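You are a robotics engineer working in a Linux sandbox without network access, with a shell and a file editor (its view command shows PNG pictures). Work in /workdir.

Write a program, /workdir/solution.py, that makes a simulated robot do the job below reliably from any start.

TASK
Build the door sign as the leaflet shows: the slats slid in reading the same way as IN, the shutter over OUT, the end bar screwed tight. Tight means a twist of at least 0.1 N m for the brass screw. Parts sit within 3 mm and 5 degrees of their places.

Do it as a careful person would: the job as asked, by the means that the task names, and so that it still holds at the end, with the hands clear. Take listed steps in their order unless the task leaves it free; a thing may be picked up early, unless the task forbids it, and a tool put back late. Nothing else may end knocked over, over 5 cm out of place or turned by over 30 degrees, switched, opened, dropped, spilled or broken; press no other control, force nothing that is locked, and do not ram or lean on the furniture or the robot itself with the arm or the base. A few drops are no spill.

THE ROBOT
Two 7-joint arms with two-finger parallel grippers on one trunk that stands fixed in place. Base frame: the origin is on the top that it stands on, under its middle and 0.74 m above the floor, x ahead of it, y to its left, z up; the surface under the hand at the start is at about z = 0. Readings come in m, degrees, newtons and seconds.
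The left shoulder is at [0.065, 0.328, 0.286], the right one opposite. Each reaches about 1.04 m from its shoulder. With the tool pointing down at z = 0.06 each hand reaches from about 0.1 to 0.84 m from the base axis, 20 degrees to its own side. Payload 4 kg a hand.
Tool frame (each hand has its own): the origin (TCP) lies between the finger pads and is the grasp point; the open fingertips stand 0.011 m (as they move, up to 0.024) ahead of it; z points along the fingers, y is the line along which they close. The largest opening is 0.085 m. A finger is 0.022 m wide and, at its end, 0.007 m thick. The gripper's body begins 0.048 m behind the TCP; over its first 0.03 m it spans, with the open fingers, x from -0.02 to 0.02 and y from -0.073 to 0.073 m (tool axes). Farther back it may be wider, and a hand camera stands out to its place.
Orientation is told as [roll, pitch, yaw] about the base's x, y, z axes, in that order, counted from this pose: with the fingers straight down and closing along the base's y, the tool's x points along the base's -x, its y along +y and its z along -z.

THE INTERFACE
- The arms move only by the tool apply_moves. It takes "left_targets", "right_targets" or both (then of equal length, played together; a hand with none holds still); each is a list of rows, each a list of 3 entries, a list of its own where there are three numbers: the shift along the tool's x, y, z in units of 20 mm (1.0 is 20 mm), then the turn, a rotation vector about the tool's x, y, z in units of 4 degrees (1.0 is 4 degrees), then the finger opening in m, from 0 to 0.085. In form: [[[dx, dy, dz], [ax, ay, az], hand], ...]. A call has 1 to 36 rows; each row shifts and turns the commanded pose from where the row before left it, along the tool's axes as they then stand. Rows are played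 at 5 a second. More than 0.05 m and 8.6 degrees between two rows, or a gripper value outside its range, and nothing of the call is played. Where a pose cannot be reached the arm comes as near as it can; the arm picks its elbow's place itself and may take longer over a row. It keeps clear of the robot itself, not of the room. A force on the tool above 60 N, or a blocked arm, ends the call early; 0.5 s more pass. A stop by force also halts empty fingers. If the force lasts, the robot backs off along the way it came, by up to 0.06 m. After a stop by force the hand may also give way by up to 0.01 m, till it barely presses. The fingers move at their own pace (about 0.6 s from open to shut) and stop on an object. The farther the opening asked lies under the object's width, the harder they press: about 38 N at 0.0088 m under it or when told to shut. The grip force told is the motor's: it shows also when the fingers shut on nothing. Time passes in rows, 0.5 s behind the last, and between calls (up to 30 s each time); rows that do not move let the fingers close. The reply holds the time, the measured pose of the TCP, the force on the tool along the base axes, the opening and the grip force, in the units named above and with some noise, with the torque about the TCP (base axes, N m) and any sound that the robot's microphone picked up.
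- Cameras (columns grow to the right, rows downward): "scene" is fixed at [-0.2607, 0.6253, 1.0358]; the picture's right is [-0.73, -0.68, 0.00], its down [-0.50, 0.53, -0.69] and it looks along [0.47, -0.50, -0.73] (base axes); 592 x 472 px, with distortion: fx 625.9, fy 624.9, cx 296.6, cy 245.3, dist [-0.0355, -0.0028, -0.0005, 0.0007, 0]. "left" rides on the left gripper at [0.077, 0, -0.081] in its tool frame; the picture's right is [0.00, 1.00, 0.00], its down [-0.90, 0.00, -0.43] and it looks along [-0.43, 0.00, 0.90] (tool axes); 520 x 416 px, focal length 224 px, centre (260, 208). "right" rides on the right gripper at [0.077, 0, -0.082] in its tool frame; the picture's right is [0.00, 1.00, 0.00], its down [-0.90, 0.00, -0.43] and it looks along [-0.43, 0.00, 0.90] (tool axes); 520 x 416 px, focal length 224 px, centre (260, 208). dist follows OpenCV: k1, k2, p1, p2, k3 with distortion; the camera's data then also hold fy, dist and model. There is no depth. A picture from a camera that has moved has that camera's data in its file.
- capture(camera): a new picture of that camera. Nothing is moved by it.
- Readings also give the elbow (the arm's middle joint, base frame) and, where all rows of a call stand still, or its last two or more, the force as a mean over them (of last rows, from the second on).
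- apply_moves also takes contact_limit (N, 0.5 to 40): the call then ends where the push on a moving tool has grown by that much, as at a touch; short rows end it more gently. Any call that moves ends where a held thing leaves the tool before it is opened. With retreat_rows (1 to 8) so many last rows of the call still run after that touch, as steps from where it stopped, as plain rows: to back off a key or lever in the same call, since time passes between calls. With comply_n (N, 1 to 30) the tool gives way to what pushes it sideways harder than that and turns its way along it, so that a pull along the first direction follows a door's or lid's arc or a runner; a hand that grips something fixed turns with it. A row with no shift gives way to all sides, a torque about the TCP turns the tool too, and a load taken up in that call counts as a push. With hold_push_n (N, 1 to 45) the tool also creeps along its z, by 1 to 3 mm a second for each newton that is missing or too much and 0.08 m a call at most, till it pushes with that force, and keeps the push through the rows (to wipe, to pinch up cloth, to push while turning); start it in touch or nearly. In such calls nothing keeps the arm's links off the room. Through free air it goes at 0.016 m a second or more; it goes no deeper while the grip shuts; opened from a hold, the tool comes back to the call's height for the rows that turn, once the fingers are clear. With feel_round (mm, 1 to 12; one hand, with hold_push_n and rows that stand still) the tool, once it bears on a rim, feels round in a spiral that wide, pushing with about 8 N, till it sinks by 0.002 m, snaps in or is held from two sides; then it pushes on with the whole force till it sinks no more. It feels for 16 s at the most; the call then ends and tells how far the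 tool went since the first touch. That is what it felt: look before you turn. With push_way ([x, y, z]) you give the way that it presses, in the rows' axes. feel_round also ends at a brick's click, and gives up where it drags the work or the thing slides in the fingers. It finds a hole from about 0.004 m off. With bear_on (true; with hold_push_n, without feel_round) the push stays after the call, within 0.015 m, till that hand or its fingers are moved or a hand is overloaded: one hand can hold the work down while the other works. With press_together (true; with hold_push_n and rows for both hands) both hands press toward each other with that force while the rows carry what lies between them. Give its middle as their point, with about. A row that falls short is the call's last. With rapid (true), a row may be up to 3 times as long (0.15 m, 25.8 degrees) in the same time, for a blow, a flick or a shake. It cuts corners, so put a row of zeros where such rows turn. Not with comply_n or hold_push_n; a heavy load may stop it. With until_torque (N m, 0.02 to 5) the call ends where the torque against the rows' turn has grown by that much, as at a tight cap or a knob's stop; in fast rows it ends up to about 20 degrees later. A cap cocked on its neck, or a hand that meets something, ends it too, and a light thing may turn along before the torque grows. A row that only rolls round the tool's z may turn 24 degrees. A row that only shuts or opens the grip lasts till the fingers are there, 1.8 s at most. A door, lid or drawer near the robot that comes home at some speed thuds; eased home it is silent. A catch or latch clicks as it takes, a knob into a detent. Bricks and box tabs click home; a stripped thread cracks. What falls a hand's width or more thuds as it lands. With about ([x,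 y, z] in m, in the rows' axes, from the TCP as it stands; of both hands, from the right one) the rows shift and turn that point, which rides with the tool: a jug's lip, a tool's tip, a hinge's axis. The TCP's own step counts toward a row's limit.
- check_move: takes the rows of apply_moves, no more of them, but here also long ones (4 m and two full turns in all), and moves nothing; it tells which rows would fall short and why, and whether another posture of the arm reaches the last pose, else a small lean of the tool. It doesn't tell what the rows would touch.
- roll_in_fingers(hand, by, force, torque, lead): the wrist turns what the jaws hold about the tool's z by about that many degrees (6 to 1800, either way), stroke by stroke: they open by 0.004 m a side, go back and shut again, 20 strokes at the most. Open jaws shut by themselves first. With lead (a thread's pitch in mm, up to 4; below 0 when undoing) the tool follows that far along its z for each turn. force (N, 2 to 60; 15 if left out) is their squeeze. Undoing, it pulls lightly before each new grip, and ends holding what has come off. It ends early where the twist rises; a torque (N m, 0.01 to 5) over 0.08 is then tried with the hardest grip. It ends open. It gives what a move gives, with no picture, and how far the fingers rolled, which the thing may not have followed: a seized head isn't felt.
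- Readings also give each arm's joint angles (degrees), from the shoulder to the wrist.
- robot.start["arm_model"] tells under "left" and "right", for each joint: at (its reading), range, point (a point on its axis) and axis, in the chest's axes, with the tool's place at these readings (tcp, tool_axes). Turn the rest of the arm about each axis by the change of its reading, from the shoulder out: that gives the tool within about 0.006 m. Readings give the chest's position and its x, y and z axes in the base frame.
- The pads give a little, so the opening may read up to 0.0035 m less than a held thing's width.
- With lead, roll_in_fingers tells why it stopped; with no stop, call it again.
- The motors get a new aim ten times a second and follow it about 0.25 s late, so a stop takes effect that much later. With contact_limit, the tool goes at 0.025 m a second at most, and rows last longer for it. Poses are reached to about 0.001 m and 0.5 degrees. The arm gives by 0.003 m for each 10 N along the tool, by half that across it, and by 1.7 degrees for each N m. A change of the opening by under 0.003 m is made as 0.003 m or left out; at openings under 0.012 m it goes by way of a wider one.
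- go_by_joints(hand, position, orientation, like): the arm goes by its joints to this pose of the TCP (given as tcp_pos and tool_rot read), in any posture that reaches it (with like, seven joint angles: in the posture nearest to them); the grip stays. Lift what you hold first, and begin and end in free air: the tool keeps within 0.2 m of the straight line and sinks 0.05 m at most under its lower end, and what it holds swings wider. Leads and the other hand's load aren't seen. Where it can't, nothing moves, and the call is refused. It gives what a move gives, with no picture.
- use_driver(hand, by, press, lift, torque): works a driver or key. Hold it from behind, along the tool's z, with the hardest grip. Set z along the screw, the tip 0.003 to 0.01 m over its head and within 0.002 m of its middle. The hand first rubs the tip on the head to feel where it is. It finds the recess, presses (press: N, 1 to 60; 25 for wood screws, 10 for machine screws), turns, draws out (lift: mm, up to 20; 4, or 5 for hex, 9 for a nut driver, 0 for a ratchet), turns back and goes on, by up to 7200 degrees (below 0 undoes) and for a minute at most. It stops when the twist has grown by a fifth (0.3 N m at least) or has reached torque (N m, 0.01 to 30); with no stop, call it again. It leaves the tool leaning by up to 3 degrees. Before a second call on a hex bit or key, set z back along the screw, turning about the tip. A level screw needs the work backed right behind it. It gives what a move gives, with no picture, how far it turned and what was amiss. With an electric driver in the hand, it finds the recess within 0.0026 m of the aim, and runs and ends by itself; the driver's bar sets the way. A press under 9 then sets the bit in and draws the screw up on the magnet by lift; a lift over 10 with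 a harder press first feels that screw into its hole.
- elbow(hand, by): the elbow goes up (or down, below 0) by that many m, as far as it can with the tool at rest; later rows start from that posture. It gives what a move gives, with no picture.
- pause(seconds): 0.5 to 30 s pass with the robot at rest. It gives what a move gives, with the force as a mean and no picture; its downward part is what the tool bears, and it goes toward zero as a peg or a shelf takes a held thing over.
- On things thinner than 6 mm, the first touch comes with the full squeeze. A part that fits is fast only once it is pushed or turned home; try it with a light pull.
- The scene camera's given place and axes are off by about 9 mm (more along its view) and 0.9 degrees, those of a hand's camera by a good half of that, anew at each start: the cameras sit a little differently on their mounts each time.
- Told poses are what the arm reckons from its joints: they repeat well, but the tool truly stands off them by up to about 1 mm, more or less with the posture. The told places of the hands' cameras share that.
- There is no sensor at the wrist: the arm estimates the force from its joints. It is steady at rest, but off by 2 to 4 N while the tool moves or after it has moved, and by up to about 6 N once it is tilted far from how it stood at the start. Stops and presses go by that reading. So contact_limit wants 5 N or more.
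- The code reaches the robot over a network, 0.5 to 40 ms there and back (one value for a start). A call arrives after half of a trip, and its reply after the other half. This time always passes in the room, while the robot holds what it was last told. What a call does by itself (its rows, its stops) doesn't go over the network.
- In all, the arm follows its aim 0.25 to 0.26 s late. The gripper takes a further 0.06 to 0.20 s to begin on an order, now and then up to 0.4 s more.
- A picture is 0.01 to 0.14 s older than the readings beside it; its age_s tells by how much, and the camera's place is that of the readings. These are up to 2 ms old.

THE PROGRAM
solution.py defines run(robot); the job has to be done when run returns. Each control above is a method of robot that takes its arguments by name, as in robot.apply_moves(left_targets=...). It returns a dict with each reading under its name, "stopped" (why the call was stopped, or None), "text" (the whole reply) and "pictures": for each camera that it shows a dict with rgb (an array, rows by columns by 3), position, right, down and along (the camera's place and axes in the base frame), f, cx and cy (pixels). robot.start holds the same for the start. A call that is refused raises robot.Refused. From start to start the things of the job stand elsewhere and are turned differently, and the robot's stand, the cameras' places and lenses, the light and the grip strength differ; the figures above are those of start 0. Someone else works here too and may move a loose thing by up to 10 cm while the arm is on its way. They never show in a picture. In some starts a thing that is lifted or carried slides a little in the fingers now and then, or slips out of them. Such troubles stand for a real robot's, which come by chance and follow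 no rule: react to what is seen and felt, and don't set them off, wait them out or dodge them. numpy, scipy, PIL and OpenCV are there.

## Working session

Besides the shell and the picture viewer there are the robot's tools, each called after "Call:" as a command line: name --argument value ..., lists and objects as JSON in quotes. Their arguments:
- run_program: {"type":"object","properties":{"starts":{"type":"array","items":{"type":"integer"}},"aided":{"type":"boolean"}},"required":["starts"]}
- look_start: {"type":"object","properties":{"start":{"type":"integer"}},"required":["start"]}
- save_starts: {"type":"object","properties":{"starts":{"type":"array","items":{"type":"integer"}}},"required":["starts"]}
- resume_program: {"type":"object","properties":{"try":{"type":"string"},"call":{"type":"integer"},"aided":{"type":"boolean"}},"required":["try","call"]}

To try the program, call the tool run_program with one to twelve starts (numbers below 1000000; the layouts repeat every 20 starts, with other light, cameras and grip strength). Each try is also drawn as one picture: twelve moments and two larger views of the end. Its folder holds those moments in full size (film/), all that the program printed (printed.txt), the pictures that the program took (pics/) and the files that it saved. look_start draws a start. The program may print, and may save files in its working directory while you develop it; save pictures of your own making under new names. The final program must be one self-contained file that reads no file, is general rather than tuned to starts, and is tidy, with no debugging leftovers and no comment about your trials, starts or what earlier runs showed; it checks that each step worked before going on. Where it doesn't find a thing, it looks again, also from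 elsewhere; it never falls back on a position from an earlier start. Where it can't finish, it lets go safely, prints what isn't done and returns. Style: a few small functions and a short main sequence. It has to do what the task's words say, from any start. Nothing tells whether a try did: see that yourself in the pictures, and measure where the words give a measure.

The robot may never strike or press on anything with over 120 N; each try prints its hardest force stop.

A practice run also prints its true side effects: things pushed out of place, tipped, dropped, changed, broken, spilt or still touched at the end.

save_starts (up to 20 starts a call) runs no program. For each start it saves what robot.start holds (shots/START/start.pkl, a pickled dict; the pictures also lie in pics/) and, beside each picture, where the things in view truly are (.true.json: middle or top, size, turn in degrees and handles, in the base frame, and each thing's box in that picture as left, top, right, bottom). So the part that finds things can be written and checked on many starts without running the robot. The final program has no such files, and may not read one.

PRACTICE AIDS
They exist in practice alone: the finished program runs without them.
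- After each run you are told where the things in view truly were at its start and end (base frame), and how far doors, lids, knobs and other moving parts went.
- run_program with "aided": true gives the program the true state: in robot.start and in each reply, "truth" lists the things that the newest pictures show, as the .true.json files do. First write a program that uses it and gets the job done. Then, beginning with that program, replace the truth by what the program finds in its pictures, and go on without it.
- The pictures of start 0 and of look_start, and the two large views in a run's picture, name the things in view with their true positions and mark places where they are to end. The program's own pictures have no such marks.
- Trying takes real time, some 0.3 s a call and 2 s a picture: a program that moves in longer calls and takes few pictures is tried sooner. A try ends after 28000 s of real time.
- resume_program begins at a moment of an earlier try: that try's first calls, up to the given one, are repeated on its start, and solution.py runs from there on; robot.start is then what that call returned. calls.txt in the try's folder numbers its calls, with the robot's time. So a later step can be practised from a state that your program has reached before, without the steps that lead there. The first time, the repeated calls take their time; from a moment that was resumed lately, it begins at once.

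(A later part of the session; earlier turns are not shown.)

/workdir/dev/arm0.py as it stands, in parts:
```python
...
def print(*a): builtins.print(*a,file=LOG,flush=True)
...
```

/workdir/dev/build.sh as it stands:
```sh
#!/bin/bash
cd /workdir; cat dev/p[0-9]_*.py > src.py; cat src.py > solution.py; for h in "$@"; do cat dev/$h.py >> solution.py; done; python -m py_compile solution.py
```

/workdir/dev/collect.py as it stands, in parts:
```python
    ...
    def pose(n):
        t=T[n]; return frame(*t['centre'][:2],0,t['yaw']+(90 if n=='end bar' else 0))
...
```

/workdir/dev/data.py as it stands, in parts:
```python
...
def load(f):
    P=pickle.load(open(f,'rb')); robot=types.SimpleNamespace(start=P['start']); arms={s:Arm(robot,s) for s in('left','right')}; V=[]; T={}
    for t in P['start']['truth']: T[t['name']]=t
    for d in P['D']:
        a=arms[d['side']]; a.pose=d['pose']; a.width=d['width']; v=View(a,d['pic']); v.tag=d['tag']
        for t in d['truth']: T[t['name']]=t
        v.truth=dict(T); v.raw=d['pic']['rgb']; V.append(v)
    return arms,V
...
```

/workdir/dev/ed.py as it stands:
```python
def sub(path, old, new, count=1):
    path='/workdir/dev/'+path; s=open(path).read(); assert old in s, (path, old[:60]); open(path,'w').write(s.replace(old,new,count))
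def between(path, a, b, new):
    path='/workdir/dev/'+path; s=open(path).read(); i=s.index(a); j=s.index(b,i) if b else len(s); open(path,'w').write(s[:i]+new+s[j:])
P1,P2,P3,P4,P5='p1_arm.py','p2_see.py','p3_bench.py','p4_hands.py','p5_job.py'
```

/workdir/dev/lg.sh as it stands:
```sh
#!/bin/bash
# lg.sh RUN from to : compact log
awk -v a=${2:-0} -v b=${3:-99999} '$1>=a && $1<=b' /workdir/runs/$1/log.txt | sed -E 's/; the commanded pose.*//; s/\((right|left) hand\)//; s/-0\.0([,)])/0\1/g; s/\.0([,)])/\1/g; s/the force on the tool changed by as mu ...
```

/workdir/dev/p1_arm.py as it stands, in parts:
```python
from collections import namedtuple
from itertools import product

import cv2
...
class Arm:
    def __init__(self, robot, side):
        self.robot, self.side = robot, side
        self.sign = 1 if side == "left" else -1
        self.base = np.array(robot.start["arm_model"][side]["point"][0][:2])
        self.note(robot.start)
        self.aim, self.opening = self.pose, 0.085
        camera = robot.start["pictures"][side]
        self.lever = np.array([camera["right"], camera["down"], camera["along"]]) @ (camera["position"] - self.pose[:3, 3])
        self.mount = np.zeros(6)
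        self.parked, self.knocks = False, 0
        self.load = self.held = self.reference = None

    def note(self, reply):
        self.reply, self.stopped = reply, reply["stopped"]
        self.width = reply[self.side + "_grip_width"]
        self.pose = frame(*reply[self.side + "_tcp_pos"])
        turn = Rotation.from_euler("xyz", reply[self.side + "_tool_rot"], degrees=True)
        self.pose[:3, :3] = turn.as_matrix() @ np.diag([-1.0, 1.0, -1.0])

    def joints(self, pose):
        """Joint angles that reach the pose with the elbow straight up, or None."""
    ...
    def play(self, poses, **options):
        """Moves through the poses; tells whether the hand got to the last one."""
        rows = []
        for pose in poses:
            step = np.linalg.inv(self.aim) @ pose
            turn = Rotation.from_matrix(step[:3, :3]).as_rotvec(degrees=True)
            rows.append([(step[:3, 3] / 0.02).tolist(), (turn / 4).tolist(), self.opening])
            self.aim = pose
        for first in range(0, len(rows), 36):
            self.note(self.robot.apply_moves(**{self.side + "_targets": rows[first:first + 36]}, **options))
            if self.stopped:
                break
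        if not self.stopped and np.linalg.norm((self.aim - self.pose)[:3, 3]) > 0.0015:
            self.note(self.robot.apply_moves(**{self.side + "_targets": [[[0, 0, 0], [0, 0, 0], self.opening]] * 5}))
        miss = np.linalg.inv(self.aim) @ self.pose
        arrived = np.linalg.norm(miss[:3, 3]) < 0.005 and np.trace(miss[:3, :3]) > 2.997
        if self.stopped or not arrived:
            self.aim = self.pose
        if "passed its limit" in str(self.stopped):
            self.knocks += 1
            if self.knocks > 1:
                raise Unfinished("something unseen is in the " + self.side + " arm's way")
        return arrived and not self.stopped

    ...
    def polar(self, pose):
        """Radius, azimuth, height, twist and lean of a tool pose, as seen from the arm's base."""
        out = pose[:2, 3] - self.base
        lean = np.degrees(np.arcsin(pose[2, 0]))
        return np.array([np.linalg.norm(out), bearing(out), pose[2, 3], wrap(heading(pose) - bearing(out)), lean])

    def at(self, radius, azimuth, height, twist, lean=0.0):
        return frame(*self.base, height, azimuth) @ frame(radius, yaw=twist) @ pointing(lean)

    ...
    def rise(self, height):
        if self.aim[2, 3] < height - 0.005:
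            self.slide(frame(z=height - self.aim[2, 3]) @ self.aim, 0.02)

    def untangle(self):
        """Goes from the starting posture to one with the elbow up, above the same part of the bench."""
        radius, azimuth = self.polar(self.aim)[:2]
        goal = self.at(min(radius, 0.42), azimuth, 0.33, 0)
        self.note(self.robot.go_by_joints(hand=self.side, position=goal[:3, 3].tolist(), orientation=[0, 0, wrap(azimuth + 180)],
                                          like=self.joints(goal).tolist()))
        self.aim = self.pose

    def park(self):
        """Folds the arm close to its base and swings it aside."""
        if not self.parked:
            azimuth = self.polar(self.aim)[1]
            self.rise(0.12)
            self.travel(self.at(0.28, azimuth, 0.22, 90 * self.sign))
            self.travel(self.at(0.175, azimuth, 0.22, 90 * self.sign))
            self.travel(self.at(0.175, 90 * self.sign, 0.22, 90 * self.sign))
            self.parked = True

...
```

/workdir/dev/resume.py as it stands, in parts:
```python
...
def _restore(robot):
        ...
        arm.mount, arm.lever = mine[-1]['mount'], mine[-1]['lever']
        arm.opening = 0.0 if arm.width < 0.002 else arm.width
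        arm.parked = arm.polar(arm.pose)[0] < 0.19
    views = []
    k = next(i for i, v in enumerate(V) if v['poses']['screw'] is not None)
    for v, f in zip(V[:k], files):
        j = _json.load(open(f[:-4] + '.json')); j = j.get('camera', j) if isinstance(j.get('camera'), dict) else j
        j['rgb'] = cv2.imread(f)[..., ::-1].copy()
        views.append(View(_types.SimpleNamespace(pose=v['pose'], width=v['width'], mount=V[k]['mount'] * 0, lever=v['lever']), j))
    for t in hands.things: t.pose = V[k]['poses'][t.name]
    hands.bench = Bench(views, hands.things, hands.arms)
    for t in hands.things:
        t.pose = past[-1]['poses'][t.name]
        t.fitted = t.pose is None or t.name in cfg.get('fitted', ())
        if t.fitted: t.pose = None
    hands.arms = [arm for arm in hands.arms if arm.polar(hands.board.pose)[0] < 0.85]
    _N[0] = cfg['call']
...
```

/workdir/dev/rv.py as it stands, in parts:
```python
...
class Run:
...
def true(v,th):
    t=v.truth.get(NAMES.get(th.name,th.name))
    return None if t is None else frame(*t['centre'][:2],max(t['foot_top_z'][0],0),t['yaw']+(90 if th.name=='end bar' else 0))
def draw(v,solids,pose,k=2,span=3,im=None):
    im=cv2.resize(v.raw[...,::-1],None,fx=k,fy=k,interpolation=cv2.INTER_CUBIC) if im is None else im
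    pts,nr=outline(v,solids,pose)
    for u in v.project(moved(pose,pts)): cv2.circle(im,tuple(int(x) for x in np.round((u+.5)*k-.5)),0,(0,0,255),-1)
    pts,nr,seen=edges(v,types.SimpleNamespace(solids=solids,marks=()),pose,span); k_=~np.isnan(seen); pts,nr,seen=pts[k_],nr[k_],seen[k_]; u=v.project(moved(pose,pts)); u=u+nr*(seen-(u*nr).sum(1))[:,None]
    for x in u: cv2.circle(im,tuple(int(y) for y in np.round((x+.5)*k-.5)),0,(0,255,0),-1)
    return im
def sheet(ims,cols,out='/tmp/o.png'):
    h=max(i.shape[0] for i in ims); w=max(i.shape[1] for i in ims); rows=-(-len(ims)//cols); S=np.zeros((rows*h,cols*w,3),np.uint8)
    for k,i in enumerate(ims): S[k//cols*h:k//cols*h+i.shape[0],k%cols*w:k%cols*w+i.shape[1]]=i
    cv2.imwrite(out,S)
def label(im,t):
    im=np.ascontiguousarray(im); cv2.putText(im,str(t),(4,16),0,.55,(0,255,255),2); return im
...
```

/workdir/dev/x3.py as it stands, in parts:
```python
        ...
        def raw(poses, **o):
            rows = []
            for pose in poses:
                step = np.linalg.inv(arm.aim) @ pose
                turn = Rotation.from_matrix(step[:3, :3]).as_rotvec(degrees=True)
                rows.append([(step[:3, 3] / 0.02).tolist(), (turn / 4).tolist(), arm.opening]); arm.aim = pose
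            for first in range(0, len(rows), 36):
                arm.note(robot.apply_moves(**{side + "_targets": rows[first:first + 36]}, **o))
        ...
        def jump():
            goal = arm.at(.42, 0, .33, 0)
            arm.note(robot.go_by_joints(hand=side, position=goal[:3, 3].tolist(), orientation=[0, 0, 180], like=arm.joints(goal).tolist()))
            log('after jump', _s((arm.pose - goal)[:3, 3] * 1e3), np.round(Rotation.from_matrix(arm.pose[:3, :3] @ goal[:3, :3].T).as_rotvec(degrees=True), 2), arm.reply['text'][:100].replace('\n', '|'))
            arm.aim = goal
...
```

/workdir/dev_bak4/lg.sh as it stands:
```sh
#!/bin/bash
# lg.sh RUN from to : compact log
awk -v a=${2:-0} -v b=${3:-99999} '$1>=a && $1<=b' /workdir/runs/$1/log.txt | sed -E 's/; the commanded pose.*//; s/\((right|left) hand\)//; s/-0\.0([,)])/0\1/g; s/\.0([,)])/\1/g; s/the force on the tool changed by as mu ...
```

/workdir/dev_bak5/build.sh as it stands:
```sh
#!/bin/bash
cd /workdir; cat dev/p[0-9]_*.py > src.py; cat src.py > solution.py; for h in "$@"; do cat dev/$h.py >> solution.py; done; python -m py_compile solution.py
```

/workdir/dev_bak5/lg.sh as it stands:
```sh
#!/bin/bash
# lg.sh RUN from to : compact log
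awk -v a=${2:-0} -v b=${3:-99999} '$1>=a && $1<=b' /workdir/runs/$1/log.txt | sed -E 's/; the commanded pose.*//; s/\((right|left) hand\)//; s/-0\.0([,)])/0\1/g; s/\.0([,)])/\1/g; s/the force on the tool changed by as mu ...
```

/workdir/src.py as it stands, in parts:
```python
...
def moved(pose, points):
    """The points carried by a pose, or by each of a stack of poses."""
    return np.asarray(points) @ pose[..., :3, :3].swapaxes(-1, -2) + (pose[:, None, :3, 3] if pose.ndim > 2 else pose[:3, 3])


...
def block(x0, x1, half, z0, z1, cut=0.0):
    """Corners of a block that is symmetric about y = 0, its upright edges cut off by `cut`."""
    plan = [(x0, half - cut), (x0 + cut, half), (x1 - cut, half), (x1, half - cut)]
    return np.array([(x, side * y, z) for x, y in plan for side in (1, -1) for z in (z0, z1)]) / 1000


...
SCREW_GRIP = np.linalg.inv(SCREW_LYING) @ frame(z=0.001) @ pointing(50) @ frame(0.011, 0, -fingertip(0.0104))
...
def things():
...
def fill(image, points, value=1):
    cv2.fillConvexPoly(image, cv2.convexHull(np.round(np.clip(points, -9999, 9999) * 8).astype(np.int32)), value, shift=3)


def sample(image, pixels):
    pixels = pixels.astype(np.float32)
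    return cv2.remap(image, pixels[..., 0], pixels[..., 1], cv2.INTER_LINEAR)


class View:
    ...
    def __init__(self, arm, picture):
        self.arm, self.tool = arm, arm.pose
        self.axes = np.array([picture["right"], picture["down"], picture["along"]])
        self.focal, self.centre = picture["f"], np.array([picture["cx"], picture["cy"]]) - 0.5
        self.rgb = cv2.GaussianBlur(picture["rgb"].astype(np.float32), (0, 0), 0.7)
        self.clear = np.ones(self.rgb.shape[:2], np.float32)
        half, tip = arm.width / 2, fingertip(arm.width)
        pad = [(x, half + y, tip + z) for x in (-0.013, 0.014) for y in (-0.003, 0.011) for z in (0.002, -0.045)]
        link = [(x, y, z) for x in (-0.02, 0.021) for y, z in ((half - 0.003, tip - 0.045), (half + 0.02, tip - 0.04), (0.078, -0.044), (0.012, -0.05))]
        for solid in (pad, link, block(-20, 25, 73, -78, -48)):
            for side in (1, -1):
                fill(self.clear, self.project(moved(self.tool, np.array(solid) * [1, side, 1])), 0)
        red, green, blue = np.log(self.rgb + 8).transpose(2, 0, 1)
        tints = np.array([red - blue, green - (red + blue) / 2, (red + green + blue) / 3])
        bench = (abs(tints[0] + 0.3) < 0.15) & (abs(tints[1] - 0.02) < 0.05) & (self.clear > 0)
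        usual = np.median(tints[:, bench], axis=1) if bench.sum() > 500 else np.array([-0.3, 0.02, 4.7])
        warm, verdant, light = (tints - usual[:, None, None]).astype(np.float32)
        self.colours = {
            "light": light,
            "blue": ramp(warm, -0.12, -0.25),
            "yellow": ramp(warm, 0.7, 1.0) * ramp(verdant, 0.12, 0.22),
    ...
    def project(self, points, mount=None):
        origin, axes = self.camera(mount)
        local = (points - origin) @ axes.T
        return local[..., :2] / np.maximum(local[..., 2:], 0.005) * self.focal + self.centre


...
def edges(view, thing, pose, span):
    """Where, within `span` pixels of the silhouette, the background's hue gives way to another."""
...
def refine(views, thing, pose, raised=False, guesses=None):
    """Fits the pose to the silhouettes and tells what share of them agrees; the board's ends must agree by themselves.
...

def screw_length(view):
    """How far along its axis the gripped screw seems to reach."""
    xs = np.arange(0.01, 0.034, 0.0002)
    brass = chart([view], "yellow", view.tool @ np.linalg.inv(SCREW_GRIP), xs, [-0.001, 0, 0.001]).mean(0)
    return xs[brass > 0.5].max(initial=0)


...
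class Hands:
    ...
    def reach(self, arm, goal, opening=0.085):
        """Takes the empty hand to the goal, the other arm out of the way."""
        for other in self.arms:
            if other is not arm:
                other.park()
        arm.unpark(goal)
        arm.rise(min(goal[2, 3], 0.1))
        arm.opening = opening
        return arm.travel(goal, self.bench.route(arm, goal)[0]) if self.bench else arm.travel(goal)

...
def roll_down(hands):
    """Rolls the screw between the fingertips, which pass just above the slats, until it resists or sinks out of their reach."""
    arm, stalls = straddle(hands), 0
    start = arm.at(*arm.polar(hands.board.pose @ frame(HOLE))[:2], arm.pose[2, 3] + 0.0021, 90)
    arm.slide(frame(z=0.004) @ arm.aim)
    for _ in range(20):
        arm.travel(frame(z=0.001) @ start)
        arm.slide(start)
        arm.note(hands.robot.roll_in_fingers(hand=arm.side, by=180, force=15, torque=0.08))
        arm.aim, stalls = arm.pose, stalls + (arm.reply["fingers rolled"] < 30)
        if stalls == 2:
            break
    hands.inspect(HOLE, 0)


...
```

```bash
cd /workdir/dev
python3 - <<'EOF'
from ed import *
sub(P1, '''        self.parked, self.knocks = False, 0
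''', '''        self.parked, self.adrift, self.knocks = False, False, 0
''')
sub(P1, '''        if not self.stopped and np.linalg.norm((self.aim - self.pose)[:3, 3]) > 0.0015:''', '''        if not self.stopped and np.linalg.norm((self.aim - self.pose)[:3, 3]) > 0.002:''')
sub(P1, '''        if self.stopped or not arrived:
            self.aim = self.pose
''', '''        if self.stopped or not arrived:
            self.aim, self.adrift = self.pose.copy(), True
        if "row's line" in str(self.stopped):
            self.aim[:3, :3] = poses[-1][:3, :3]
''')
between(P1, '    def untangle(self):', '    def park(self):', '''    def jump(self, goal, joints):
        """Goes by the joints, after which the pose that later rows start from is known exactly."""
        angles = Rotation.from_matrix(goal[:3, :3] @ np.diag([-1.0, 1.0, -1.0])).as_euler("xyz", degrees=True)
        self.note(self.robot.go_by_joints(hand=self.side, position=goal[:3, 3].tolist(), orientation=angles.tolist(), like=list(joints)))
        self.aim, self.adrift = goal, False

    def anchor(self):
        """Makes the commanded pose known again after a stop."""
        if self.adrift:
            with suppress(self.robot.Refused):
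                self.jump(self.pose, self.reply[self.side + "_joint angles"])

    def untangle(self):
        """Goes from the starting posture to one with the elbow up, above the same part of the bench."""
        radius, azimuth = self.polar(self.aim)[:2]
        goal = self.at(min(radius, 0.42), azimuth, 0.33, 0)
        self.jump(goal, self.joints(goal).tolist())

''')
sub(P1, '''from collections import namedtuple
''', '''from collections import namedtuple
from contextlib import suppress
''')
sub(P1, '''            self.rise(0.12)
''', '''            self.rise(0.12)
            self.anchor()
''')
sub(P4, '''        arm.rise(min(goal[2, 3], 0.1))
        arm.opening''', '''        arm.rise(0.1 if arm.adrift else min(goal[2, 3], 0.1))
        arm.anchor()
        arm.opening''')
sub(P5, '''        arm.aim, stalls = arm.pose, stalls + (arm.reply["fingers rolled"] < 30)
''', '''        arm.aim, arm.adrift = arm.pose, True
        stalls += arm.reply["fingers rolled"] < 30
''')
EOF
cat ed.py; sed -n '/def untangle/,/def unpark/p' p1_arm.py; cd ..; W=150 dev/lg.sh 036_start2 | grep -v settled | grep -v "confirm" | sed -n '1,400p' | awk '$1>300' | head -150
```

```text
def sub(path, old, new, count=1):
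    path='/workdir/dev/'+path; s=open(path).read(); assert old in s, (path, old[:60]); open(path,'w').write(s.replace(old,new,count))
def between(path, a, b, new):
    path='/workdir/dev/'+path; s=open(path).read(); i=s.index(a); j=s.index(b,i) if b else len(s); open(path,'w').write(s[:i]+new+s[j:])
P1,P2,P3,P4,P5='p1_arm.py','p2_see.py','p3_bench.py','p4_hands.py','p5_job.py'
    def untangle(self):
        """Goes from the starting posture to one with the elbow up, above the same part of the bench."""
        radius, azimuth = self.polar(self.aim)[:2]
        goal = self.at(min(radius, 0.42), azimuth, 0.33, 0)
        self.jump(goal, self.joints(goal).tolist())

    def park(self):
        """Folds the arm close to its base and swings it aside."""
        if not self.parked:
            azimuth = self.polar(self.aim)[1]
            self.rise(0.12)
            self.anchor()
            self.travel(self.at(0.28, azimuth, 0.22, 90 * self.sign))
            self.travel(self.at(0.175, azimuth, 0.22, 90 * self.sign))
            self.travel(self.at(0.175, 90 * self.sign, 0.22, 90 * self.sign))
            self.parked = True

    def unpark(self, goal):
312 558 follow [v312] OK s0.86 (138.8,127.8,0,-2.1) true(0.2,0.3,12,0.1) tilt0
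312 558 inspect -0.0203 -0.03575 -> v312 na(-20.2,35.3,22,0) ho(-20,-0.7,22,0) sh(-60.8,-36.1,27,180)
312 558 set_bar end bar
312 558 fetch end bar [(70,0,51.9,-90),(70,0,51.9,90)] 0.0103
312 558 detour end bar [(70,0,51.9,-90),(70,0,51.9,90)] -> [0.8236,L,(0,0,33.2,180),(258.8,-82.2,0,-120)] 
312 558 pick L end bar (0,0,33.2,180)
315 566 hole v315 [-2.447, -0.289]
315 566 hole v315 None
315 566 locate [v315] end bar [0.203, -0.159] 0.13 OK (204.4,-158.3,0,148.9) true(0.5,-0.1,8,-179.9) tilt0
315 566 hole v315 [-2.447, -0.289]
318 569 hole v318 [-2.655, -0.124]
323 575 hole v323 [-3.794, -0.148]
323 575 pick OK 
323 575 carry L (258.8,-82.2,0,-120)
323 575 route [[-0.05, 0, 0, 0, 0.0],False]
327 583 carry OK 
327 583 lower L (258.8,-82.2,0,-120)
330 587 ! l wanted (259.8,-80.4,30.7,60) at (261.6,-79.6,30.4,60.5) w16.8 stopped in row 6 : TOUCH
332 589 pick R end bar (0,0,36.2,180)
343 612 hole v343 [2.722, 0.079]
343 612 hole v343 None
343 612 hole v343 None
343 612 locate [v343] end bar [0.259, -0.082] 0.13 OK (262.5,-81.2,0,-119.7) true(1.4,-0.9,8,-179.3) tilt0
343 612 hole v343 [-2.72, -0.059]
346 615 hole v346 [-3.497, -0.15]
351 622 hole v351 [0.208, -0.099]
351 622 pick OK 
351 622 carry R (228.6,122.9,19.1,-92.1)
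355 629 carry OK 
356 629 steady R v356 OK [[0, 0.85], [-1.25, 0.23], [0, 0.93], [1, 0.25], [0, 0.95]] true(1.9,-0.8,8,-179.7) tilt 0
356 629 hole v356 [0.378, 0.566]
356 629 fetch -> [R,(70,0,15.7,-90)] 
359 633 ! r wanted (208.5,127,48.5,87.9) at (212.2,127.7,48.8,87.7) w16.8 stopped in row 6 : TOUCH
360 634 feel 0.034
364 639 ! r wanted (210,125.9,46,87.9) at (209.9,125.8,55.6,87.7) w0.0 stopped in row 6 : TOUCH
366 645 feel -> 0.03158 
366 645 feel 0.034
369 649 ! r wanted (210,125.9,46,87.9) at (210.3,125.6,55.4,88.2) w0.0 stopped in row 6 : TOUCH
372 656 feel -> 0.03138 
372 656 feel 0.034
375 660 ! r wanted (210,125.9,46,87.9) at (209.7,125.8,55.4,87.7) w0.0 stopped in row 6 : TOUCH
378 668 feel -> 0.03138 
378 668 feel 0.034
381 671 ! r wanted (210,125.9,46,87.9) at (209.7,125.5,55.2,87.7) w0.0 stopped in row 6 : TOUCH
384 679 feel -> 0.03118 
384 679 find end bar
394 689 follow [v388,v391,v394] OK s0.79 (133.8,128.6,0,-2.1) true(-0.7,-0.6,12,0.1) tilt0
394 689 locate [v388,v391,v394] end bar [0.21, 0.126] 0.25 0.22 True NO (210,125.9,15.7,-92.1) true(0.2,-7,5.3,-179.9) tilt28
403 704 follow [v397,v400,v403] OK s0.74 (133.5,128.2,0,-2) true(-0.5,-0.2,12,0) tilt0
403 704 locate [v397,v400,v403] end bar [0.21, 0.226] 0.25 0.22 True OK (205,133.8,13.4,-89.6 p9) true(8.9,-2,6.3,177.6 p9) tilt28
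403 704 fetch end bar [(70,0,51.9,-90),(70,0,51.9,90)] 0.0103
403 704 detour end bar [(70,0,51.9,-90),(70,0,51.9,90)] -> [0.0897,R,(0,0,33.2,180),(223.5,248.2,0,180)] 
403 704 pick R end bar (0,0,33.2,180)
405 710 hole v405 None
407 711 hole v407 None
408 713 ! r wanted (200.5,139.9,46,87.5 p-9) at (201,139.6,50.8,87.7 p-9) w30.7 stopped in row 7 : TOUCH
411 717 ! r wanted (201,139.6,51.8,87.7 p-9) at (203.5,140.9,56.8,87.5 p-9) w0.0 None [69, 47, -10, 86, 11, 57, 4]
414 721 ! r wanted (203.5,140.9,100,87.5 p-9) at (200.9,140,94.7,87.5 p-9) w30.7 None [68, 44, -11, 84, 11, 62, 5]
414 721 find end bar
424 731 follow [v418,v421,v424] OK s0.84 (130.5,128.9,0,-1.6) true(-1.5,0.1,12,-0.4) tilt0
424 731 locate [v418,v421,v424] end bar [0.201, 0.135] 0.25 0.22 True OK (203.5,130.5,17,-91.3) true(3.7,-3.4,3.9,179.3) tilt31
424 731 pick NO 
424 731 detour end bar [(70,0,51.9,-90),(70,0,51.9,90)] -> [0.08996,R,(0,0,33.2,180),(220.5,248.9,0,0)] 
424 731 pick R end bar (0,0,33.2,180)
426 738 hole v426 [3.706, -2.709]
426 738 find end bar
435 747 follow [v429,v432,v435] OK s0.81 (130.2,129,0,-1.6) true(-1.2,0,12,-0.4) tilt0
435 747 locate [v429,v432,v435] end bar [0.203, 0.131] 0.25 0.22 True OK (203.2,130.7,17.1,-91.7) true(3.8,-3.1,4,179.7) tilt31
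435 747 pick NO 
435 747 detour end bar [(70,0,51.9,-90),(70,0,51.9,90)] -> [0.08998,R,(0,0,33.2,180),(220.2,249,0,0)] 
435 747 pick R end bar (0,0,33.2,180)
437 753 hole v437 [3.071, -3.018]
437 753 find end bar
447 764 follow [v441,v444,v447] OK s0.83 (130.1,129,0,-1.6) true(-1.1,0,12,-0.4) tilt0
447 764 locate [v441,v444,v447] end bar [0.203, 0.131] 0.25 0.22 True OK (203.3,127.4,17.4,-91.8) true(0.5,-3.3,3.7,179.8) tilt31
447 764 pick NO 
447 764 detour end bar [(70,0,51.9,-90),(70,0,51.9,90)] -> [0.08996,R,(0,0,33.2,180),(220.1,249,0,180)] 
447 764 pick R end bar (0,0,33.2,180)
449 771 hole v449 [-3.733, -2.736]
449 771 find end bar
458 780 follow [v452,v455,v458] OK s0.79 (130.1,129,0,-1.6) true(-1.1,0,12,-0.4) tilt0
458 780 locate [v452,v455,v458] end bar [0.203, 0.127] 0.25 0.22 True OK (203.1,129.9,16.8,-91.8) true(2.9,-3,4.2,179.8) tilt31
458 780 pick NO 
458 780 detour end bar [(70,0,51.9,-90),(70,0,51.9,90)] -> [0.08997,R,(0,0,33.2,180),(220.1,249,0,180)] 
458 780 pick R end bar (0,0,33.2,180)
460 788 hole v460 [2.711, -2.58]
460 788 find end bar
472 801 follow [v464,v467,v472] OK s0.80 (130.2,128.9,0,-1.6) true(-1.2,0.1,12,-0.4) tilt0
472 801 locate [v464,v467,v472] end bar [0.203, 0.13] 0.25 0.22 True OK (203.3,130.2,17,-91.8) true(3.3,-3.2,4,179.8) tilt31
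472 801 pick NO 
472 801 detour end bar [(70,0,51.9,-90),(70,0,51.9,90)] -> [0.08999,R,(0,0,33.2,180),(220.2,248.9,0,0)] 
472 801 pick R end bar (0,0,33.2,180)
475 810 hole v475 [3.37, -2.673]
475 810 find end bar
490 828 follow [v480,v485,v490] OK s0.80 (130,128.9,0,-1.6) true(-1,0.1,12,-0.4) tilt0
490 828 locate [v480,v485,v490] end bar [0.203, 0.13] 0.25 0.22 True OK (203.3,128.8,18.4,-91.6) true(1.9,-3.2,2.6,179.6) tilt31
490 828 pick NO 
490 828 detour end bar [(70,0,51.9,-90),(70,0,51.9,90)] -> [0.08994,R,(0,0,33.2,180),(220,248.9,0,0)] 
490 828 pick R end bar (0,0,33.2,180)
493 836 hole v493 [3.838, 1.262]
496 838 hole v496 [3.139, 1.575]
503 849 find end bar
518 867 follow [v508,v513,v518] OK s0.81 (125.1,129.2,0,-1.7) true(-1.1,-0.2,12,-0.3) tilt0
518 867 locate [v508,v513,v518] end bar [0.197, 0.133] 0.25 0.22 True OK (197.8,130.5,16.2,-91.4) true(3.6,-2.7,4.8,179.3) tilt30
518 867 pick NO 
518 867 detour end bar [(70,0,51.9,-90),(70,0,51.9,90)] -> [0.08978,R,(0,0,33.2,180),(215.1,249.2,0,0)] 
518 867 pick R end bar (0,0,33.2,180)
520 874 hole v520 [1.882, 0.567]
522 875 hole v522 [4.28, 1.275]
526 881 ! r wanted (191.4,132.5,49.3,88.3) at (191.8,133.9,55.5,88.2) w0.0 None [60, 44, -23, 97, 24, 44, -7]
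529 885 ! r wanted (191.8,133.9,100,88.2) at (191.8,132.9,94.3,88.3) w30.7 None [59, 41, -25, 95, 22, 50, -5]
529 885 find end bar
539 895 follow [v533,v536,v539] OK s0.81 (121.7,129.6,0,-1.8) true(-1.7,-0.6,12,-0.2) tilt0
539 895 locate [v533,v536,v539] end bar [0.192, 0.132] 0.25 0.22 True NO (191.6,132,16.1,-91.7) true(4.1,-0.5,4.8,179.7) tilt27
548 909 follow [v542,v545,v548] OK s0.79 (121.6,129.6,0,-1.7) true(-1.6,-0.6,12,-0.3) tilt0
548 909 locate [v542,v545,v548] end bar [0.192, 0.232] 0.25 0.22 True NO (191.6,132,16.1,-91.7) true(4.1,-0.5,4.8,179.7) tilt27
557 922 follow [v551,v554,v557] OK s0.72 (122.4,129.7,0,-1.9) true(-2.4,-0.8,12,-0.1) tilt0
557 922 locate [v551,v554,v557] end bar [0.292, 0.132] 0.25 0.22 True OK (191.4,127.9,10.3,-90.3 p2) true(0.3,-0.4,10.7,178.3 p2) tilt27
557 922 pick NO 
557 922 detour end bar [(70,0,51.9,-90),(70,0,51.9,90)] -> [0.08954,R,(0,0,33.2,180),(212.4,249.7,0,0)] 
557 922 pick R end bar (0,0,33.2,180)
559 928 hole v559 [-1.524, 0.255]
561 929 hole v561 [-0.542, 0.422]
562 931 ! r wanted (188.4,129.1,43.5,88.2 p-2) at (188.9,130.5,50.8,88.0 p-2) w31.2 stopped in row 7 : TOUCH
568 939 find end bar
577 948 follow [v571,v574,v577] OK s0.84 (117.7,129.9,0,-1.6) true(-1.7,-1,12,0.6) tilt0
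577 948 locate [v571,v574,v577] end bar [0.188, 0.128] 0.25 0.22 True OK (191.3,130.7,18.5,-91.7) true(2.8,-3.2,2.6,-179.3) tilt33
577 948 pick NO 
577 948 detour end bar [(70,0,51.9,-90),(70,0,51.9,90)] -> [0.08969,R,(0,0,33.2,180),(207.7,249.9,0,0)] 
577 948 pick R end bar (0,0,33.2,180)
579 954 hole v579 [2.762, -3.049]
579 954 find end bar
588 963 follow [v582,v585,v588] OK s0.82 (117.7,129.8,0,-1.6) true(-1.7,-0.9,12,0.6) tilt0
588 963 locate [v582,v585,v588] end bar [0.191, 0.131] 0.25 0.22 True OK (191.1,131.2,17.2,-91.5) true(3.2,-3,3.9,-179.5) tilt33
588 963 pick NO 
588 963 detour end bar [(70,0,51.9,-90),(70,0,51.9,90)] -> [0.0897,R,(0,0,33.2,180),(207.7,249.8,0,180)] 
588 963 pick R end bar (0,0,33.2,180)
590 969 hole v590 [2.767, -3.047]
590 969 find end bar
599 978 follow [v593,v596,v599] OK s0.79 (117.7,129.8,0,-1.6) true(-1.7,-0.9,12,0.6) tilt0
599 978 locate [v593,v596,v599] end bar [0.191, 0.131] 0.25 0.22 True OK (191.4,130.9,18.3,-91.8 p-2) true(2.9,-3.3,2.9,-179.2 p-2) tilt33
599 978 pick NO 
599 978 detour end bar [(70,0,51.9,-90),(70,0,51.9,90)] -> [0.08966,R,(0,0,33.2,180),(207.7,249.8,0,180)] 
599 978 pick R end bar (0,0,33.2,180)
601 985 hole v601 [2.208, -4.219]
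603 986 hole v603 [2.199, -4.089]
606 990 ! r wanted (190.8,132.5,51.6,88.6 p2) at (190.8,134.4,56.4,88.4 p2) w0.0 None [55, 44, -29, 100, 30, 41, -11]
609 995 find end bar
624 1013 follow [v614,v619,v624] OK s0.82 (118.2,130,0,-1.5) true(-1.2,0,12,0.5) tilt0
624 1013 locate [v614,v619,v624] end bar [0.191, 0.134] 0.25 0.22 True OK (192.1,131.6,17.8,-91.6) true(3.7,-3,3.3,-179.4) tilt34
```

```bash
cd /workdir; W=140 dev/lg.sh 036_start4 | grep -v -E "settled|confirm|route|hole v" | awk '$1>215' | head -90
```

```text
218 384 carry OK 
219 384 locate [v219] board [0.23, 0.17] 0.13 0.15 NO (229.5,170.3,0,-105) true(-28.4,-5.1,12,-3) tilt0
219 384 put_aside R
219 384 carry R (259.5,-39.7,0,180)
223 392 carry OK 
223 392 lower R (259.5,-39.7,0,180)
226 396 ! r wanted (260.8,-39.7,26.7,180) at (261.5,-40.7,34.3,179.8) w23.6 stopped in row 4 : TOUCH
230 402 follow [v230] OK s0.94 (231.7,198.7,0,-108.2) true(-0.3,0.2,12,0.2) tilt0
232 404 follow [v232] OK s0.86 (231.7,198.7,0,-108.2) true(-0.4,0.2,12,0.2) tilt0
232 404 inspect 0.07 0 -> v232 na(-20.3,36.5,22,0) ho(-20.2,0.8,22,0)
232 404 clear_lane 
232 404 pick R shutter (0,0,28,180)
234 407 locate [v234] shutter [0.26, -0.04] 0.13 OK (259.6,-42.6,0,179.6) true(-1.4,0.4,11,-0.6) tilt0
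239 412 pick OK 
239 412 carry R (159.1,92.5,16.5,-108.2)
241 416 carry OK 
242 416 steady R v242 OK [[-7, 0.75], [4, 0.44], [-5.25, 0.28], [6, 0.71], [0, 0.97]] true(-0.5,-0.3,10.9,-0.8) tilt 0
242 416 fetch -> [R,(105.5,-35.8,16.5,0)] 
246 420 follow [v246] NO s0.16 (231.8,199.1,0,-108.3) true(0.1,0.2,12,0.3) tilt0
249 424 follow [v249] OK s0.89 (231.7,199.4,0,-108.3) true(0.3,0.4,12,0.3) tilt0
249 424 put_aside R
249 424 carry R (261.7,-40.6,0,0)
251 430 carry OK 
251 430 lower R (261.7,-40.6,0,0)
253 433 ! r wanted (263.6,-40.6,28.3,180) at (262.6,-40,31.3,180) w24.8 stopped in row 6 : TOUCH
257 439 follow [v257] OK s0.88 (231.8,199.2,0,-108.3) true(0.1,0.3,12,0.3) tilt0
257 439 inspect 0.07 0 -> v257 na(-20.3,36.5,22,0) ho(-20.2,0.8,22,0)
257 439 start_in_track shutter -0.03575 0.0005
257 439 fetch shutter [(105.5,-35.8,44.5,180)]
257 439 pick R shutter (0,0,28,0)
259 442 locate [v259] shutter [0.262, -0.041] 0.13 OK (260.1,-39,0,0.1) true(0.9,-1,11,-0.1) tilt0
264 447 pick OK 
264 447 carry R (157.8,89.1,16.2,71.7)
265 449 ! r wanted (259.4,-39.1,54.3,0) at (260.2,-39.3,54.5,-0.2) w0.0 stopped in row 5 : the held thing left the tool
266 450 find shutter
275 461 follow [v269,v272,v275] OK s0.76 (231.9,199.9,0,-108.2) true(0.8,0.4,12,0.2) tilt0
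275 461 locate [v269,v272,v275] shutter [0.26, -0.039] 0.25 0.22 True OK (260.1,-35.3,0,6.2) true(1,0.2,11,-0.2) tilt0
275 461 carry NO 
275 461 pick R shutter (0,0,28,0)
277 465 locate [v277] shutter [0.26, -0.035] 0.13 OK (259.5,-34.3,0,6.5) true(1.4,-0.9,11,-0.5) tilt0
282 470 pick OK 
282 470 carry R (159.2,93.5,16.5,71.8)
284 474 carry OK 
285 474 steady R v285 OK [[0, 0.97], [-0.75, 0.72], [0.25, 0.3], [3.25, 0.66], [-7, 0.86]] true(0,-0.9,10.1,0.1) tilt 0
285 474 fetch -> [R,(105.5,-35.8,16.5,180)] 
289 479 follow [v289] NO s0.19 (231.7,199.3,0,-108.2) true(0.2,0.4,12,0.2) tilt0
292 483 follow [v292] OK s0.89 (231.7,199.2,0,-108.3) true(0.1,0.3,12,0.3) tilt0
292 483 put_aside R
292 483 carry R (261.7,-40.8,0,180)
295 490 ! r wanted (263.5,-40.8,54.1,180) at (263,-41.5,53.5,-179.9) w0.0 stopped in row 16 : the held thing left the tool
296 491 find shutter
305 503 follow [v299,v302,v305] OK s0.74 (231.9,200.2,0,-108.2) true(1.1,0.4,12,0.2) tilt0
305 503 locate [v299,v302,v305] shutter [0.263, -0.042] 0.25 0.22 True OK (249.6,-13.6,0,-20.5) true(0.2,0.7,11,179.5) tilt0
305 503 carry NO 
307 510 follow [v307] OK s0.84 (231.4,199,0,-108) true(-0.2,0.5,12,0) tilt0
307 510 inspect 0.07 0 -> v307 na(-20.3,36.5,22,0) ho(-20.2,0.8,22,0)
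307 510 start_in_track shutter -0.03575 0.001
307 510 fetch shutter [(105.5,-35.8,45,180)]
307 510 pick R shutter (0,0,28,0)
309 514 locate [v309] shutter [0.25, -0.014] 0.13 OK (249.2,-12.2,0,-20.3) true(1,-0.5,11,179.3) tilt0
317 523 pick OK 
317 523 carry R (158.7,91.1,15.1,72)
320 529 carry OK 
321 529 steady R v321 NO [[-3, 0.98], [-3, 0.66], [-1.75, 0.48], [-2, 0.47], [-1.75, 0.79]] true(0.5,-0.5,8.5,-179.7) tilt 0
321 529 put_aside R
321 529 carry R (261.7,-10.6,0,-30)
325 537 carry OK 
325 537 lower R (261.7,-10.6,0,-30)
327 540 ! r wanted (261.5,-10.4,30.2,-30) at (261.4,-9.9,32.1,-29.8) w24.8 stopped in row 6 : TOUCH
329 542 pick R shutter (0,0,28,0)
331 543 locate [v331] shutter [0.262, -0.011] 0.13 OK (261.2,-8.5,0,-29.9) true(1.4,-0.9,11,179.9) tilt0
336 548 pick OK 
336 548 carry R (158.5,91.5,17.1,71.7)
338 553 carry OK 
339 553 steady R v339 OK [[0, 0.97], [7.5, 0.68], [0.5, 0.54], [7.75, 0.69], [0, 0.85]] true(0.3,-0.1,11.3,179.5) tilt 0
339 553 fetch -> [R,(105.5,-35.8,17,180)] 
343 558 follow [v343] NO s0.32 (231.9,199.4,0,-108.3) true(-0.6,-0.1,12,0.3) tilt0
346 562 follow [v346] OK s0.89 (231.7,199.5,0,-108.3) true(0.4,0.4,12,0.3) tilt0
346 562 put_aside R
346 562 carry R (261.7,-10.5,0,30)
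348 566 carry OK 
348 566 lower R (261.7,-10.5,0,30)
354 573 follow [v354] OK s0.86 (231.7,199.4,0,-108.2) true(0.3,0.4,12,0.2) tilt0
354 573 inspect 0.07 0 -> v354 na(-20.3,36.5,22,0) ho(-20.2,0.8,22,0)
354 573 start_in_track shutter -0.03575 0
354 573 fetch shutter [(105.5,-35.8,44,180)]
354 573 pick R shutter (0,0,28,0)
356 576 locate [v356] shutter [0.262, -0.011] 0.13 OK (259.9,-11,0,30.1) true(1.8,-1,11,179.9) tilt0
361 580 pick OK 
361 580 carry R (158.7,91.7,16.6,71.8)
```

```bash
cd /workdir; cat dev/rv.py; python3 dev/rv.py 036_start4 1 242 246 249 219
```

```text
import pickle,glob,sys,types,json,os
sys.path.insert(0,'/workdir')
from src import *
np.set_printoptions(suppress=True,precision=1,linewidth=200)
NAMES={'board':'door sign board','screw':'brass screw'}
class Run:
    def __init__(s,name):
        s.dir='/workdir/runs/'+name; s.V=pickle.load(open(s.dir+'/views.pkl','rb'))
        s.files=[f for f in sorted(glob.glob(s.dir+'/pics/*.png'),key=lambda f:int(os.path.basename(f).split('_')[0])) if not os.path.basename(f).startswith('000_')]
        s.files=s.files[-len(s.V):]
        s.index={v['n']:i for i,v in enumerate(s.V)}
    def __getitem__(s,n):
        d=s.V[s.index[n]]; f=s.files[s.index[n]]; assert d['side'] in f
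        j=json.load(open(f[:-4]+'.json')); j=j.get('camera',j) if isinstance(j.get('camera'),dict) else j
        j['rgb']=cv2.imread(f)[...,::-1].copy()
        a=types.SimpleNamespace(pose=d['pose'],width=d['width'],mount=d['mount'],lever=d['lever'],held=d['held'],side=d['side'])
        v=View(a,j); v.raw=j['rgb']; v.d=d; v.n=n; v.poses=d['poses']; v.truth=d['truth']; return v
def true(v,th):
    t=v.truth.get(NAMES.get(th.name,th.name))
    return None if t is None else frame(*t['centre'][:2],max(t['foot_top_z'][0],0),t['yaw']+(90 if th.name=='end bar' else 0))
def draw(v,solids,pose,k=2,span=3,im=None):
    im=cv2.resize(v.raw[...,::-1],None,fx=k,fy=k,interpolation=cv2.INTER_CUBIC) if im is None else im
    pts,nr=outline(v,solids,pose)
    for u in v.project(moved(pose,pts)): cv2.circle(im,tuple(int(x) for x in np.round((u+.5)*k-.5)),0,(0,0,255),-1)
    pts,nr,seen=edges(v,types.SimpleNamespace(solids=solids,marks=()),pose,span); k_=~np.isnan(seen); pts,nr,seen=pts[k_],nr[k_],seen[k_]; u=v.project(moved(pose,pts)); u=u+nr*(seen-(u*nr).sum(1))[:,None]
    for x in u: cv2.circle(im,tuple(int(y) for y in np.round((x+.5)*k-.5)),0,(0,255,0),-1)
    return im
def sheet(ims,cols,out='/tmp/o.png'):
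    h=max(i.shape[0] for i in ims); w=max(i.shape[1] for i in ims); rows=-(-len(ims)//cols); S=np.zeros((rows*h,cols*w,3),np.uint8)
    for k,i in enumerate(ims): S[k//cols*h:k//cols*h+i.shape[0],k%cols*w:k%cols*w+i.shape[1]]=i
    cv2.imwrite(out,S)
def label(im,t):
    im=np.ascontiguousarray(im); cv2.putText(im,str(t),(4,16),0,.55,(0,255,255),2); return im
if __name__=='__main__':
    R=Run(sys.argv[1]); k=float(sys.argv[2]); ns=[int(a) for a in sys.argv[3:]]
    sheet([label(cv2.resize(R[n].raw[...,::-1],None,fx=k,fy=k,interpolation=cv2.INTER_CUBIC if k>1 else cv2.INTER_AREA),n) for n in ns],min(len(ns),max(1,int(1600/(520*k)))))
```

View /tmp/o.png

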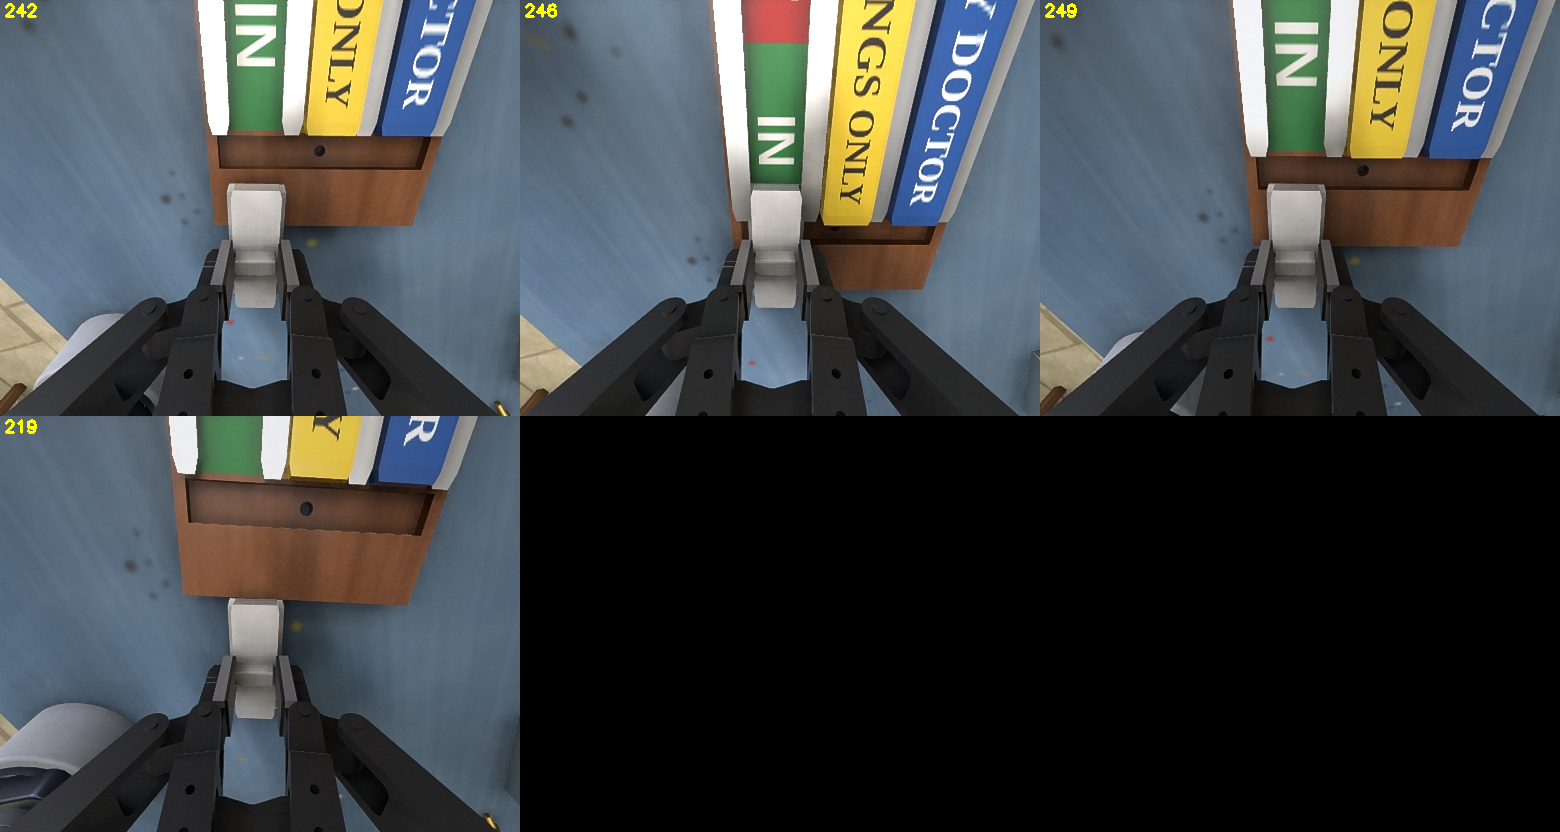

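```bash
cd /workdir; cat > /tmp/t.py <<'EOF'
import sys; sys.path.insert(0,'/workdir/dev')
from rv import *
R=Run('036_start4'); B=things()[0]; ims=[]
for n in (246,343):
    v=R[n]; P=true(v,B); P0=v.poses['board']
    pose,share=refine([v],B,P0); print(n,share,(np.linalg.inv(pose)@P)[:3,3]*1e3)
    pts,nr,seen=edges(v,B,P0,2); e=abs(pts[:,0])>.114
    g=(v.project(moved(P0,pts))*nr).sum(1)-seen
    print(len(pts),e.sum()); print(np.c_[pts[e]*1e3,g[e]][::3])
    ims.append(draw(v,B.solids,P0,2)[300:700,300:1000])
sheet(ims,2)
EOF
python3 /tmp/t.py
```

```text
246 0.1 [1.9 0.2 0. ]
87 11
[[115.  -25.8  16.    nan]
 [115.  -32.   16.    nan]
 [115.  -38.2  16.    nan]
 [115.  -44.4  16.    nan]]
343 0.1 [1.  0.1 0. ]
85 11
[[115.  -25.8  16.    nan]
 [115.  -32.   16.    nan]
 [115.  -38.2  16.    nan]
 [115.  -44.4  16.    nan]]
```

View /tmp/o.png

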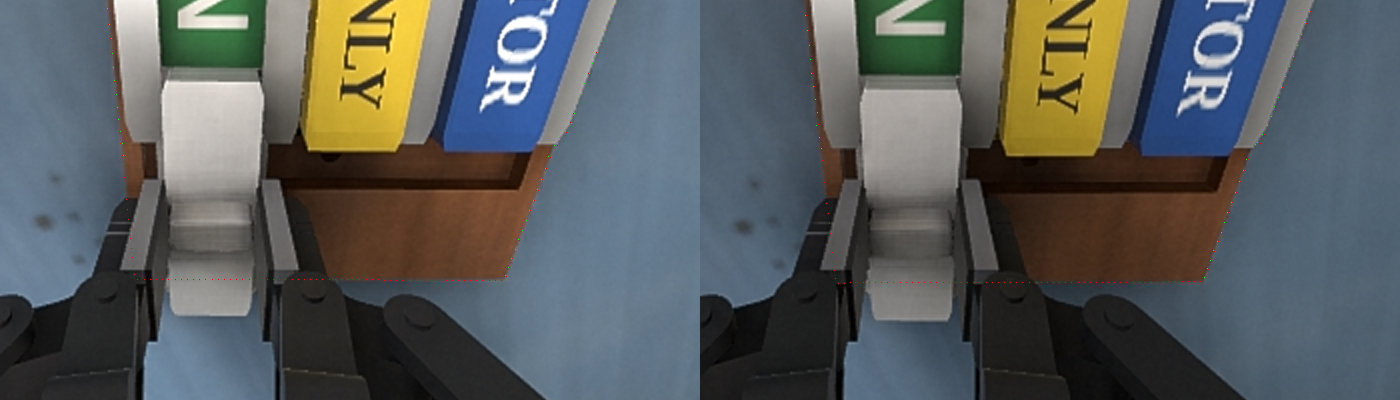

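```bash
cd /workdir; cat > /tmp/t.py <<'EOF'
import sys; sys.path.insert(0,'/workdir/dev')
from rv import *
R=Run('036_start2'); ims=[]; done=set()
for d in R.V:
    w=round(d['width']*1000/7)
    if w in done: continue
    done.add(w); v=R[d['n']]; im=v.raw[...,::-1].copy()
    cs,_=cv2.findContours((v.clear<.5).astype(np.uint8),cv2.RETR_LIST,cv2.CHAIN_APPROX_NONE); cv2.drawContours(im,cs,-1,(0,0,255),1)
    ims.append(label(im[150:],'%d w%.0f'%(d['n'],d['width']*1e3)))
sheet(ims[:9],3)
EOF
python3 /tmp/t.py
```

```text
(no output)
```

View /tmp/o.png

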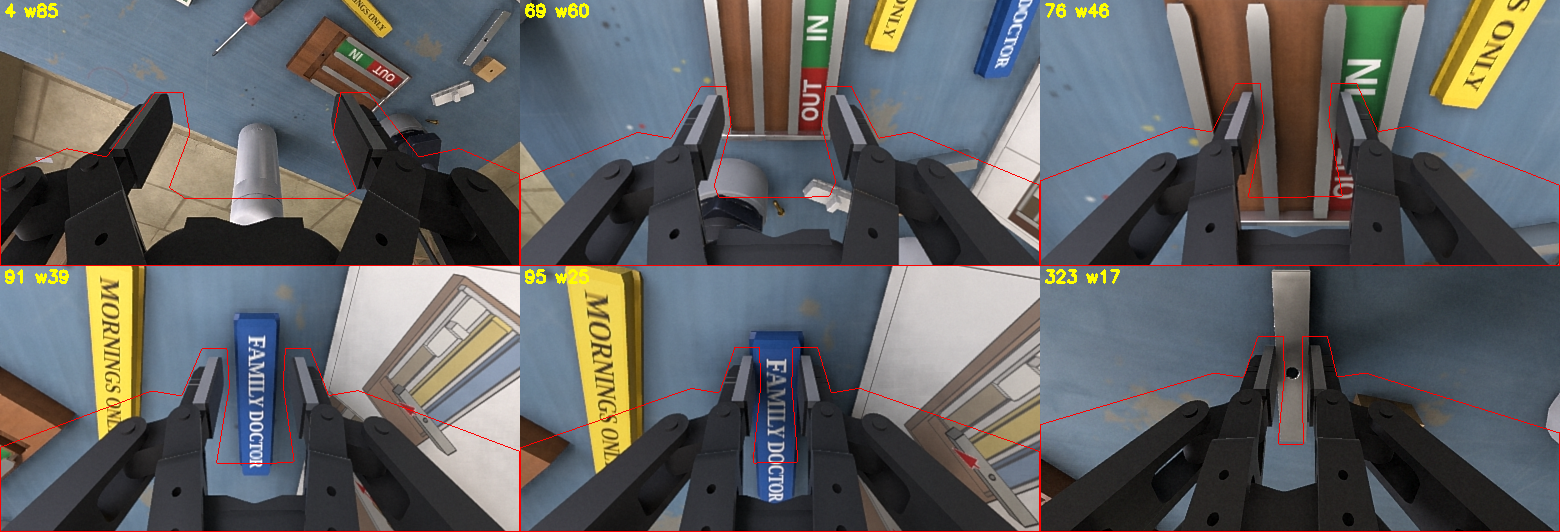

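```bash
cd /workdir/dev; python3 - <<'EOF'
from ed import *
between(P2, '        pad = [(x, half + y', '        red, green, blue', '''        pad = [(x, half + y, tip + z) for x in (-0.013, 0.014) for y, z in ((-0.003, 0.002), (0.011, 0.002), (0.018, -0.045), (-0.003, -0.045))]
        link = [(x, y, z) for x in (-0.02, 0.021) for y, z in ((half - 0.003, tip - 0.045), (half + 0.034, tip - 0.045), (half / 2 + 0.054, -0.055), (0.012, -0.05))]
        for solid in (pad, link, block(-20, 21, 73, -78, -50)):
            for side in (1, -1):
                fill(self.clear, self.project(moved(self.tool, np.array(solid) * [1, side, 1])), 0)
        if arm.load:
            fill(self.clear, self.project(moved(self.tool @ arm.held, arm.load.corners)), 0)
''')
between(P2, 'def screw_length(view):', None, '''def screw_length(view):
    """How far along its axis the gripped screw seems to reach."""
    xs = np.arange(0.01, 0.034, 0.0002)
    shank = moved(view.tool @ np.linalg.inv(SCREW_GRIP), [[(x, y, 0) for x in xs] for y in (-0.001, 0, 0.001)])
    return xs[sample(view.colours["yellow"], view.project(shank)).mean(0) > 0.5].max(initial=0)
''')
sub('rv.py', "held=d['held'],side=d['side'])", "held=d['held'],side=d['side'],load=d['load'] and [t for t in things() if t.name==d['load']][0])")
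sub('resume.py', "lever=v['lever']), j))", "lever=v['lever'], load=None), j))")
EOF
cd ..; dev/build.sh log; python3 /tmp/t.py
```

```text
(no output)
```

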